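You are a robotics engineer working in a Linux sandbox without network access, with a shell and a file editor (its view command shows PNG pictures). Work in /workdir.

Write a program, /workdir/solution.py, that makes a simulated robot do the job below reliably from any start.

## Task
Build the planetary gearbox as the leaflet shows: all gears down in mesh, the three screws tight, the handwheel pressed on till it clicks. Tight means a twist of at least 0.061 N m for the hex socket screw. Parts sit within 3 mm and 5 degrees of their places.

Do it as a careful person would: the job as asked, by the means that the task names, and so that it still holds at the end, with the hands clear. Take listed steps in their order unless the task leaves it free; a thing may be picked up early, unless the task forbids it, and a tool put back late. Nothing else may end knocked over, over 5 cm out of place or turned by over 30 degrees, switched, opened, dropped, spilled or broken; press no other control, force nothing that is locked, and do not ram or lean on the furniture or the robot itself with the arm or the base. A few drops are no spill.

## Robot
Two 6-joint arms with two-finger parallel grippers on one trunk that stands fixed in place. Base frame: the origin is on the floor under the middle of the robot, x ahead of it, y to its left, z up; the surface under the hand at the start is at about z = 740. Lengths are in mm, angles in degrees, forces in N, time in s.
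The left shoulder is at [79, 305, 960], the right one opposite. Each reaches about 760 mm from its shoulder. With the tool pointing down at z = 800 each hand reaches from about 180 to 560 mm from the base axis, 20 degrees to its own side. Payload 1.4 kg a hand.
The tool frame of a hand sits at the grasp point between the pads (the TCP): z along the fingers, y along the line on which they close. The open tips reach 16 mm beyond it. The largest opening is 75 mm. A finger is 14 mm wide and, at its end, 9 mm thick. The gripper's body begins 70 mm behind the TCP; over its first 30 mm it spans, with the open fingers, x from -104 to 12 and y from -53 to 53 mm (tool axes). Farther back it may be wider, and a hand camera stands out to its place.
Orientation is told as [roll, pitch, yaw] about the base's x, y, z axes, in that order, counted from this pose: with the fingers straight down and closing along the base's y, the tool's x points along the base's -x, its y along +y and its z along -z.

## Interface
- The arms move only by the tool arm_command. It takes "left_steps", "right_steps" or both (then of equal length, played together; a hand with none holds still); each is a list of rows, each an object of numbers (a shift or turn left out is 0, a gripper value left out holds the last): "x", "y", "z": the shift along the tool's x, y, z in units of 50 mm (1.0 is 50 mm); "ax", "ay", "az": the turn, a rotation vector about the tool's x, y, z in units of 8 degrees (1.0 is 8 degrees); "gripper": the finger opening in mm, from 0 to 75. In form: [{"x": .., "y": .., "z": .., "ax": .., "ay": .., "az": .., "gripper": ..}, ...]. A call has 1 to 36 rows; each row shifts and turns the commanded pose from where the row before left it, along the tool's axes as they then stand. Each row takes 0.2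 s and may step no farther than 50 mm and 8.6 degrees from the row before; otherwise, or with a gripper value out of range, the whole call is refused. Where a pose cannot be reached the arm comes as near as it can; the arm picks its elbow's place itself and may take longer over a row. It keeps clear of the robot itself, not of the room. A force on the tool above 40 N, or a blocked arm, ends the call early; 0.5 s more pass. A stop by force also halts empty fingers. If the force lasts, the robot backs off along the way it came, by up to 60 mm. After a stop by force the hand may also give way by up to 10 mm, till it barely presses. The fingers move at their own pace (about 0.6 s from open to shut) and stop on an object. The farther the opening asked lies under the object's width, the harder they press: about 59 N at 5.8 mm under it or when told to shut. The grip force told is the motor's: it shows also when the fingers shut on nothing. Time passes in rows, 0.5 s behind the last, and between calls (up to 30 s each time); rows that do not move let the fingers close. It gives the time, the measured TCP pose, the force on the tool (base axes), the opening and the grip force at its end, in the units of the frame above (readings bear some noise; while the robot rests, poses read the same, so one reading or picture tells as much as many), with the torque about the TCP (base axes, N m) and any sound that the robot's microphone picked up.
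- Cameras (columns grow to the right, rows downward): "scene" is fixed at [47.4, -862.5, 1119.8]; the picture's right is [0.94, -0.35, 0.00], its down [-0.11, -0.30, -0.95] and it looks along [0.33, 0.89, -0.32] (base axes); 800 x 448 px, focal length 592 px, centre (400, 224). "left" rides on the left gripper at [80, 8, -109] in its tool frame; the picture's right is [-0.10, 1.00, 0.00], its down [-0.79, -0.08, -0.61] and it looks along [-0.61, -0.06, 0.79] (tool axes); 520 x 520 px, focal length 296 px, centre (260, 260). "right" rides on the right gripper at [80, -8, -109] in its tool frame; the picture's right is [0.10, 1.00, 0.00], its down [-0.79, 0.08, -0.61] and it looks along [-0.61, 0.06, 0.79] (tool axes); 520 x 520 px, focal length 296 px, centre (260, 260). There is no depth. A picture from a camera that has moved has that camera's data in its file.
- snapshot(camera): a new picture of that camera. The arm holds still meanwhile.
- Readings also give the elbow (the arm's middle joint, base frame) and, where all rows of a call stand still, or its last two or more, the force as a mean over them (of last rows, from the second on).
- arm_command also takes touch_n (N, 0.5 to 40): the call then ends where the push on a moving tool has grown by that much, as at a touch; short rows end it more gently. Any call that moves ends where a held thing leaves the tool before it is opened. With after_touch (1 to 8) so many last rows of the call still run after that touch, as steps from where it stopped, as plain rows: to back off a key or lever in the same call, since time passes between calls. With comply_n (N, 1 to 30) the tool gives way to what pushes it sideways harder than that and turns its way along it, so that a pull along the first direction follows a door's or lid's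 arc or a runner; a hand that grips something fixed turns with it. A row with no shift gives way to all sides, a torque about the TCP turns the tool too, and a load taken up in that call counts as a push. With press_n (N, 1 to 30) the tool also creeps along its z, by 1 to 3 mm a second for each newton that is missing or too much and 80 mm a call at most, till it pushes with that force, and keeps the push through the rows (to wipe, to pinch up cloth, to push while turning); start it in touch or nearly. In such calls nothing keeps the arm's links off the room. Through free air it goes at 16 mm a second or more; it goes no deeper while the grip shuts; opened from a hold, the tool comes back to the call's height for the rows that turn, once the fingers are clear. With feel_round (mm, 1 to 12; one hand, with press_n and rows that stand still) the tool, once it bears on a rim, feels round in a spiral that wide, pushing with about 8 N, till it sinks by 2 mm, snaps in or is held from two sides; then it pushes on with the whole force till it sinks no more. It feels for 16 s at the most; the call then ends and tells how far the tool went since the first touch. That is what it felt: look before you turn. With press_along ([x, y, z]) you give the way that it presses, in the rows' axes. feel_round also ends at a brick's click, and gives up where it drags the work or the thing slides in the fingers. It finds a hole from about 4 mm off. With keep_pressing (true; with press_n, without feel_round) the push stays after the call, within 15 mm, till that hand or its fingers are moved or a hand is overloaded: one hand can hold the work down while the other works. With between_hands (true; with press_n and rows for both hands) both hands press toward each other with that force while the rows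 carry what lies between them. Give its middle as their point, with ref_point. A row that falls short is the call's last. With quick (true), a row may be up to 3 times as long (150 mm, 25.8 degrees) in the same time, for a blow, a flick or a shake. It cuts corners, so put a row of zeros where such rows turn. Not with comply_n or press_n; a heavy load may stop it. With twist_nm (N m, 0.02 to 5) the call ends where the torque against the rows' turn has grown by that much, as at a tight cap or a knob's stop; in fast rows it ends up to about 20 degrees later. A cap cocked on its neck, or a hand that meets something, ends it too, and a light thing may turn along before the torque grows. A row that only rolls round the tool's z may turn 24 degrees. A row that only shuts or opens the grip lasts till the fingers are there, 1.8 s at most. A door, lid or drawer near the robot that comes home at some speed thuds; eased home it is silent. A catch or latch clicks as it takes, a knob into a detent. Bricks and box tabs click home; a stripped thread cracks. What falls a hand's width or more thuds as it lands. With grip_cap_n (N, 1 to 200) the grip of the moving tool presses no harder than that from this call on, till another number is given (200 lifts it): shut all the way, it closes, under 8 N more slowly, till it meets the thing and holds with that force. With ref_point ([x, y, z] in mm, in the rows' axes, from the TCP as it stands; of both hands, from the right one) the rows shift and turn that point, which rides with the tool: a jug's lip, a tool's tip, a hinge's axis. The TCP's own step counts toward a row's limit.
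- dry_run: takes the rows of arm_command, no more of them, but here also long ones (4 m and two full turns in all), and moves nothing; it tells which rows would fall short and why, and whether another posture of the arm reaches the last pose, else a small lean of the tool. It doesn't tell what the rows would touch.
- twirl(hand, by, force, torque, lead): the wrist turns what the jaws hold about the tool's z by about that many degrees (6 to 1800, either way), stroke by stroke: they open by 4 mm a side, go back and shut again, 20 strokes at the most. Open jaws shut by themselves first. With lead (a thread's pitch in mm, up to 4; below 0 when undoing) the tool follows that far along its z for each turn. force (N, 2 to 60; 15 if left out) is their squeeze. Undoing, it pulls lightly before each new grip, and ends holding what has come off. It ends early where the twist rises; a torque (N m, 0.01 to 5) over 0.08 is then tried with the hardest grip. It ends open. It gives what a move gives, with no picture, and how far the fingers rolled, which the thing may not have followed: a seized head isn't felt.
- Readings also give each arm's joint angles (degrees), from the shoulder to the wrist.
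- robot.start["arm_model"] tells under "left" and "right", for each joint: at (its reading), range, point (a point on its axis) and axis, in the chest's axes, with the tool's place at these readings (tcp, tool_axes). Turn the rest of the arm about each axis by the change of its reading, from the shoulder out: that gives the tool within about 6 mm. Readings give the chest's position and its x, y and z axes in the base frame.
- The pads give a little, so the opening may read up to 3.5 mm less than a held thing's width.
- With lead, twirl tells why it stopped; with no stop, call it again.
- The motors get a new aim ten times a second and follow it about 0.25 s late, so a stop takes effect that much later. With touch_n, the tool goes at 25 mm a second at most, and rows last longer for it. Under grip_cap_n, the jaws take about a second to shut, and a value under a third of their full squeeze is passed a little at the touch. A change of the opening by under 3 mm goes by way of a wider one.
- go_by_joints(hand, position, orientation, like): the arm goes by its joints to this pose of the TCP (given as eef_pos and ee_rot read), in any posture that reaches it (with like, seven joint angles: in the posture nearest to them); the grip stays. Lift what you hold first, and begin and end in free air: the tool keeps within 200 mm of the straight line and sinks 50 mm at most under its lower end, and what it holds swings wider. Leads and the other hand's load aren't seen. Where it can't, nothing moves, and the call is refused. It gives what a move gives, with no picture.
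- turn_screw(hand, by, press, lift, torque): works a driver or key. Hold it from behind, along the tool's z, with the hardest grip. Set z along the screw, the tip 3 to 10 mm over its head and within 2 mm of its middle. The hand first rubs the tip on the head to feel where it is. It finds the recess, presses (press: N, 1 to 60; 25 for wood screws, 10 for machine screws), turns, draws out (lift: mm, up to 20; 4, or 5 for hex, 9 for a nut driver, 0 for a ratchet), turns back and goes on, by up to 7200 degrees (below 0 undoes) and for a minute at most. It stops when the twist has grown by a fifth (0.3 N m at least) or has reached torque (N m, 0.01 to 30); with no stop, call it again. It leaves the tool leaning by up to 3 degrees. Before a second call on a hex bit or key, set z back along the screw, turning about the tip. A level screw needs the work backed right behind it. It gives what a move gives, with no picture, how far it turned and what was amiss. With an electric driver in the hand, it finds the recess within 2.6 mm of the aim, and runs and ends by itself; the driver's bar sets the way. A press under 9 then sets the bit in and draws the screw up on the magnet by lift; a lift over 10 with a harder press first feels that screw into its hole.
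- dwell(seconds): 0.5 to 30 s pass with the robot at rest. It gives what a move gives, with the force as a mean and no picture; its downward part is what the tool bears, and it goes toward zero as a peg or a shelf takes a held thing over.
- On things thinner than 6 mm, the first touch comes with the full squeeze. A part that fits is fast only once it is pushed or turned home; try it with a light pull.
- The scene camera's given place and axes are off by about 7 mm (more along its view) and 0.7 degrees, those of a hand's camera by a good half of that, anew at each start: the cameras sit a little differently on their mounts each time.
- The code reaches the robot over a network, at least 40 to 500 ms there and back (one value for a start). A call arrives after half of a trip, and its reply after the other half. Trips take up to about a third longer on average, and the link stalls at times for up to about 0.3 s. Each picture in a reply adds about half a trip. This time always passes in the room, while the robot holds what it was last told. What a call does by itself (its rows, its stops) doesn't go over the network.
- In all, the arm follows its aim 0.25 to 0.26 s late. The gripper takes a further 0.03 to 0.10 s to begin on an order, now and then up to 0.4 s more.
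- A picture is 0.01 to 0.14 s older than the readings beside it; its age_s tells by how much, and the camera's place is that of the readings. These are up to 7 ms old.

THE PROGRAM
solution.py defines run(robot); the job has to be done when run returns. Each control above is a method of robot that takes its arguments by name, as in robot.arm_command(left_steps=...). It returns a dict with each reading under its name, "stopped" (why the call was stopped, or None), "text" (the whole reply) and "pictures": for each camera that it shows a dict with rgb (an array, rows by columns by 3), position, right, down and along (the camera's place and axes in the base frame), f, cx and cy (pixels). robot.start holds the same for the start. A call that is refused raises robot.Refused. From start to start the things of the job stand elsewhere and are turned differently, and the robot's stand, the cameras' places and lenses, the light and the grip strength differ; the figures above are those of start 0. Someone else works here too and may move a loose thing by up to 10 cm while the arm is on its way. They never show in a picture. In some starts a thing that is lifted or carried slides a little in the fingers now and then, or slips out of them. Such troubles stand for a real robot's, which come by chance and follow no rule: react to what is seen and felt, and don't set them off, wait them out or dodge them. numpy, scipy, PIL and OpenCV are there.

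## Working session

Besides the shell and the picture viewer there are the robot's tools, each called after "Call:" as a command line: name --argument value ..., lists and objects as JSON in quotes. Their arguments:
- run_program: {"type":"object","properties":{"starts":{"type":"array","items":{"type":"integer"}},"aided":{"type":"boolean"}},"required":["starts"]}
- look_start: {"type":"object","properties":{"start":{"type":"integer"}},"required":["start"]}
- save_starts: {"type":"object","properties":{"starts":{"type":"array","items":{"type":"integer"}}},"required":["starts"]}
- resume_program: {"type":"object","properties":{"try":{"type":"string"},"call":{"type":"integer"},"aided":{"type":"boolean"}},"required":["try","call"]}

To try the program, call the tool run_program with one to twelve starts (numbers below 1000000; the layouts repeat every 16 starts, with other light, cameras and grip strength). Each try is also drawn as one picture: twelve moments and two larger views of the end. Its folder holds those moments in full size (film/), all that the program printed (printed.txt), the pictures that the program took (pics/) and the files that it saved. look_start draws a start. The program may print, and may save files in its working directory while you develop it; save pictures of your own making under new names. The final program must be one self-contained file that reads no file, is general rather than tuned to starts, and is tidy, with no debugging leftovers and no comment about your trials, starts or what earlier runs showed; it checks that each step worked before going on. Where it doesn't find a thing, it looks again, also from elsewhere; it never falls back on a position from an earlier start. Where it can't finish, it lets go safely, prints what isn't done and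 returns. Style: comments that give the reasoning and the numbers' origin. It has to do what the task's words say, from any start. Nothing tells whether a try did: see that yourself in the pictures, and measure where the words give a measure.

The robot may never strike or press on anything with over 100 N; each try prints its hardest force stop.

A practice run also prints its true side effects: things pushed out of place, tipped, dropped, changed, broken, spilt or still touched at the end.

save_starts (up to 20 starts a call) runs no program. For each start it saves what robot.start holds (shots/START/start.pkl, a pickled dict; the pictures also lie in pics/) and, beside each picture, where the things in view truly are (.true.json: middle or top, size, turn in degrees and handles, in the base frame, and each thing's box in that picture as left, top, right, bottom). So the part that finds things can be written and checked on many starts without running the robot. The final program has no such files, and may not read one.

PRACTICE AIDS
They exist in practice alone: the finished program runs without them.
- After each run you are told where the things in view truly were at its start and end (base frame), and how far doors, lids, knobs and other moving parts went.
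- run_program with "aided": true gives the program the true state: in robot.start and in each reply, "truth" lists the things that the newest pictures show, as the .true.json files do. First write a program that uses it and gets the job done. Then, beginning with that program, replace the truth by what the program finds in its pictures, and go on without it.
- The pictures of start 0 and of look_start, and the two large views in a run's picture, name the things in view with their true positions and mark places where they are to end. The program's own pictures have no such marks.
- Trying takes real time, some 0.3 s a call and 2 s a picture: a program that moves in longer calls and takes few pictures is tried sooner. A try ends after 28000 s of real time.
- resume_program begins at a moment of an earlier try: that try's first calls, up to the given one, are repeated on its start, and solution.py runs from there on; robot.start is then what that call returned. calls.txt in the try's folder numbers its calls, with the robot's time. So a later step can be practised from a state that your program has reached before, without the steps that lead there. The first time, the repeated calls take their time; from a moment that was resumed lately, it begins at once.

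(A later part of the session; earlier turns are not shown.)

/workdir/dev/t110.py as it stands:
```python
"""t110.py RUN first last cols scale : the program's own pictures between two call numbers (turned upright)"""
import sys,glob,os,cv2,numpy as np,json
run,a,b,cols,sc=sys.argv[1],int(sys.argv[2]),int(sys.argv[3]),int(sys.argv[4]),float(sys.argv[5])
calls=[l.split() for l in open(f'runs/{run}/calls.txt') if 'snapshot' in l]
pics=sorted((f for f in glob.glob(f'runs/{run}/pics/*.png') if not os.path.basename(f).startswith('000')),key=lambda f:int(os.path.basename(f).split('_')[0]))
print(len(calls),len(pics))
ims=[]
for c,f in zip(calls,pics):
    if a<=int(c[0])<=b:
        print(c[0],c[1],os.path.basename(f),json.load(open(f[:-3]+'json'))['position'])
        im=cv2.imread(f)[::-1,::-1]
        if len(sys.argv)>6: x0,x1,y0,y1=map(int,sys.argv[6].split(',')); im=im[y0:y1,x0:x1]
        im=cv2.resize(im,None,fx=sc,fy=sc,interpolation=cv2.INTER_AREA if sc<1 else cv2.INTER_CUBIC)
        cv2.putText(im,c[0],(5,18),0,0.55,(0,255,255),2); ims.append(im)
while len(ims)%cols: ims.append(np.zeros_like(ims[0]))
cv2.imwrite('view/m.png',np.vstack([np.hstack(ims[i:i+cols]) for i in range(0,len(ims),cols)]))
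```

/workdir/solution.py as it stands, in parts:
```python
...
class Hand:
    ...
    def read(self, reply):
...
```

View /workdir/view/end038.png

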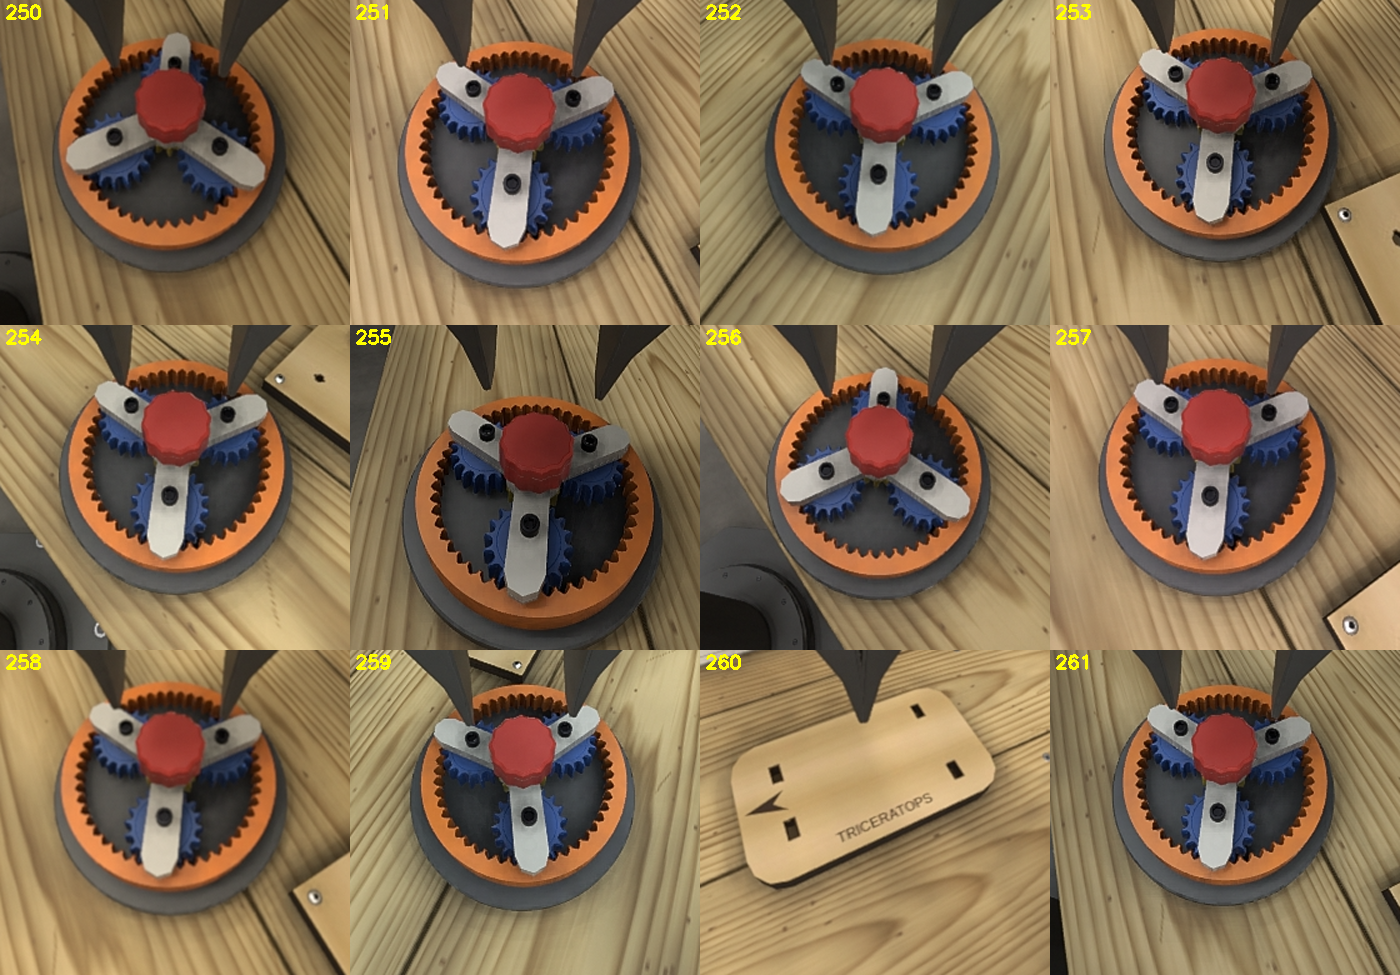

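View /workdir/runs/038_start260/film.png

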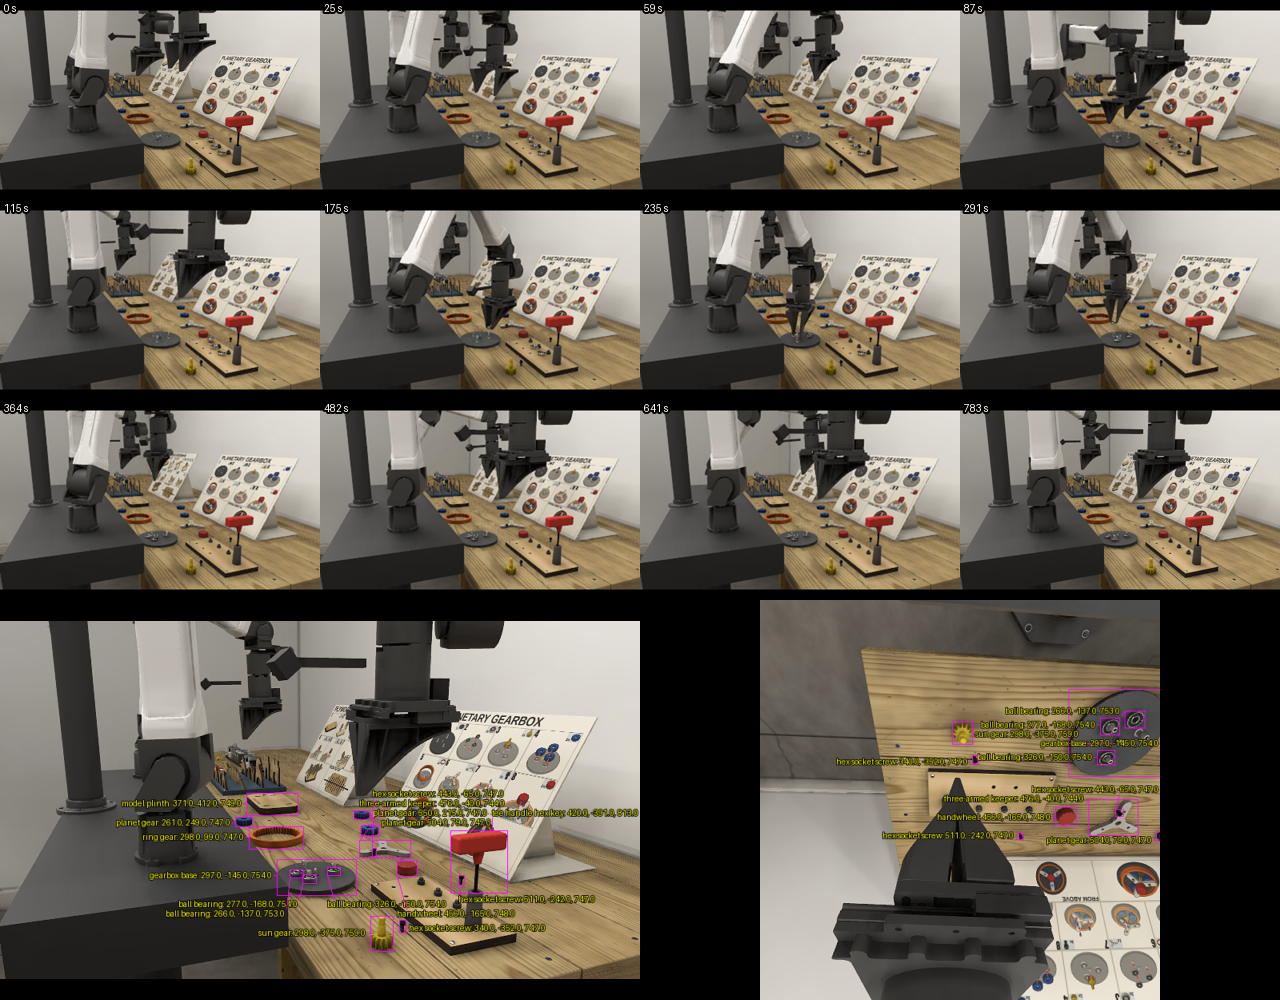

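```bash
cd /workdir; awk '$2>=327 && $2<372' runs/038_start260/calls.txt | awk '{printf "%s:%s:%s ", $1,$2,substr($4,1,2)}' | fold -w 200; echo; python3 dev/t110.py 038_start260 158 212 4 1.2 130,390,200,460; grep -n -E "note\(|snap\(|keep\(|truth|open\(|pickle|import " solution.py
```

```text
186:327.3:ar 187:327.5:sn 188:329.3:ar 189:330.1:go 190:333.1:ar 191:334.5:ar 192:334.7:sn 193:336.5:ar 194:337.4:go 195:340.3:ar 196:341.5:ar 197:343.4:ar 198:343.5:sn 199:343.8:sn 200:345.3:ar 201:3
47.4:ar 202:348.4:ar 203:350.6:ar 204:350.8:sn 205:352.7:ar 206:352.9:sn 207:354.8:ar 208:355.0:sn 209:356.9:ar 210:357.1:sn 211:359.0:ar 212:359.1:sn 213:361.1:ar 214:361.3:sn 215:363.8:ar 216:364.0:
sn 217:367.1:ar 218:367.3:sn 219:370.4:ar 220:370.6:sn 
175 175
158 284.9 186_right.png [371.6, -397.6, 881.9]
163 291.8 192_right.png [261.3, -189.3, 924.2]
166 296.0 195_right.png [260.7, -191.2, 899.7]
170 301.4 199_right.png [260.1, -190.9, 898.4]
177 312.9 207_right.png [256.9, -196.8, 895.1]
182 320.4 212_right.png [256.4, -194.3, 899.7]
187 327.5 218_right.png [252.1, -193.5, 903.5]
192 334.7 223_right.png [249.8, -184.7, 902.1]
198 343.5 230_right.png [250.1, -185.9, 945.8]
199 343.8 231_left.png [199.3, 377.6, 1048.8]
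204 350.8 236_right.png [177.5, -178.2, 1052.7]
206 352.9 238_right.png [318.5, -142.4, 1049.9]
208 355.0 240_right.png [360.3, -268.8, 1044.2]
210 357.1 242_right.png [314.6, -395.5, 1046.0]
212 359.1 244_right.png [168.6, -377.2, 1051.1]
8:from contextlib import suppress
9:from functools import lru_cache
10:from itertools import groupby, product
12:import cv2
13:import numpy as np
14:from scipy.ndimage import map_coordinates
15:from scipy.optimize import least_squares
16:from scipy.spatial.transform import Rotation
```

View /workdir/view/m.png

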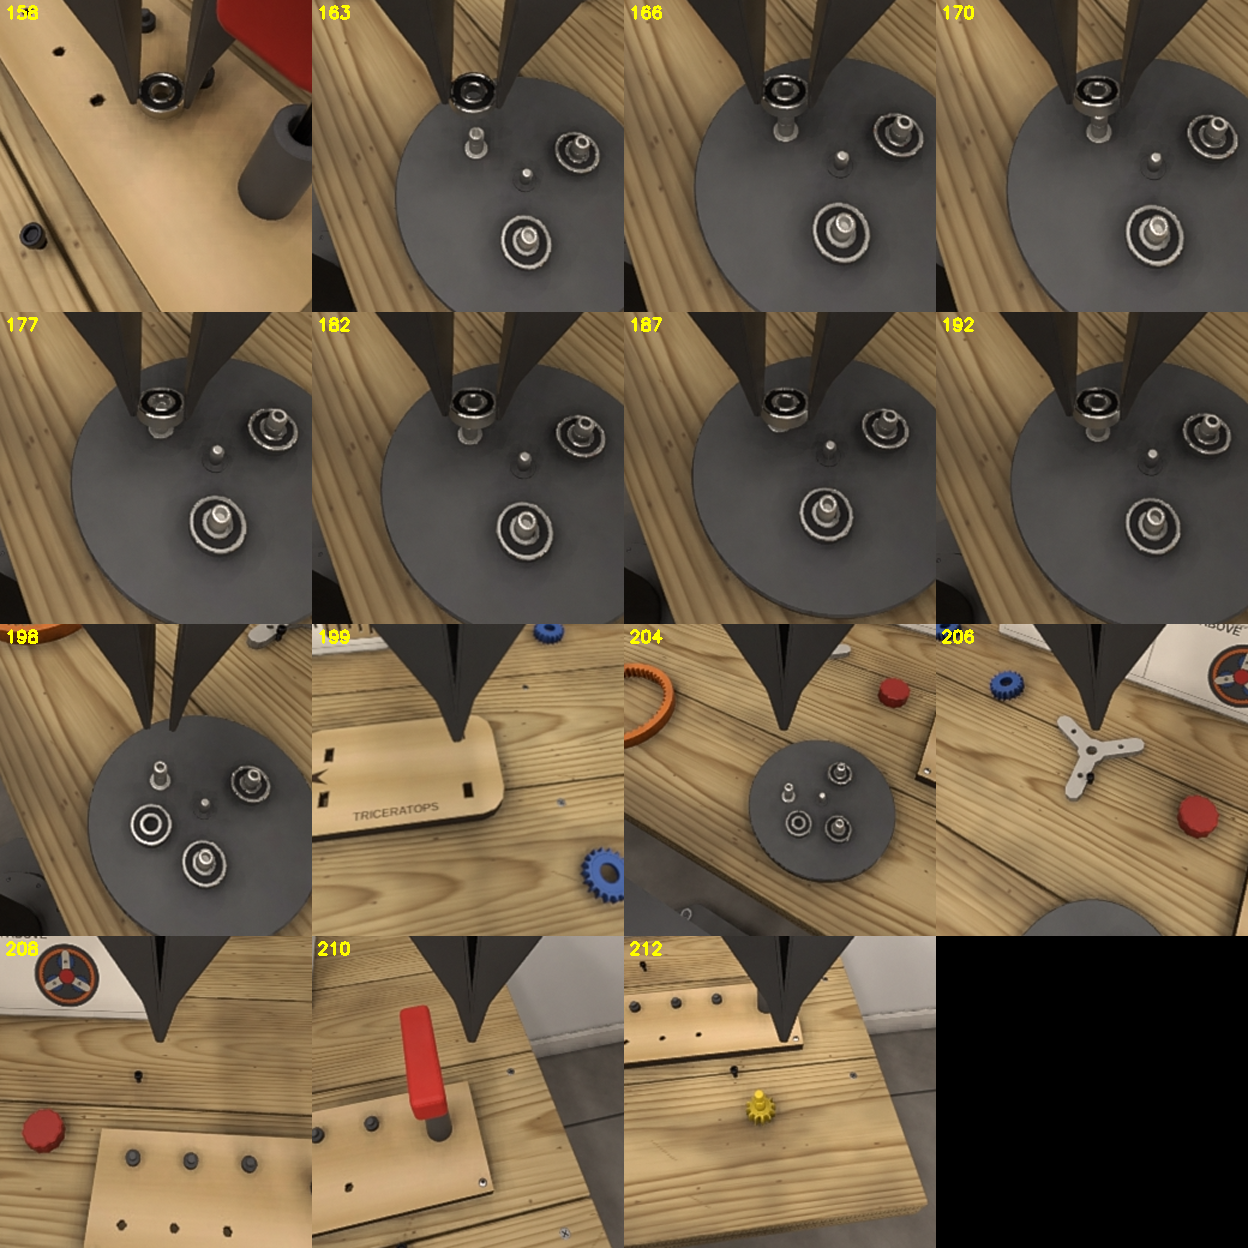

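```bash
cd /workdir && cmp solution.py dev/solution_038.py && echo "identical to the tested file" && python3 -c "import ast;ast.parse(open('solution.py').read());print('parses')" && wc -l solution.py && (grep -nE "truth|pickle|\bopen\(|imwrite|\.save\(" solution.py || echo "no file access or aids")
```

```text
identical to the tested file
parses
2407 solution.py
no file access or aids
```

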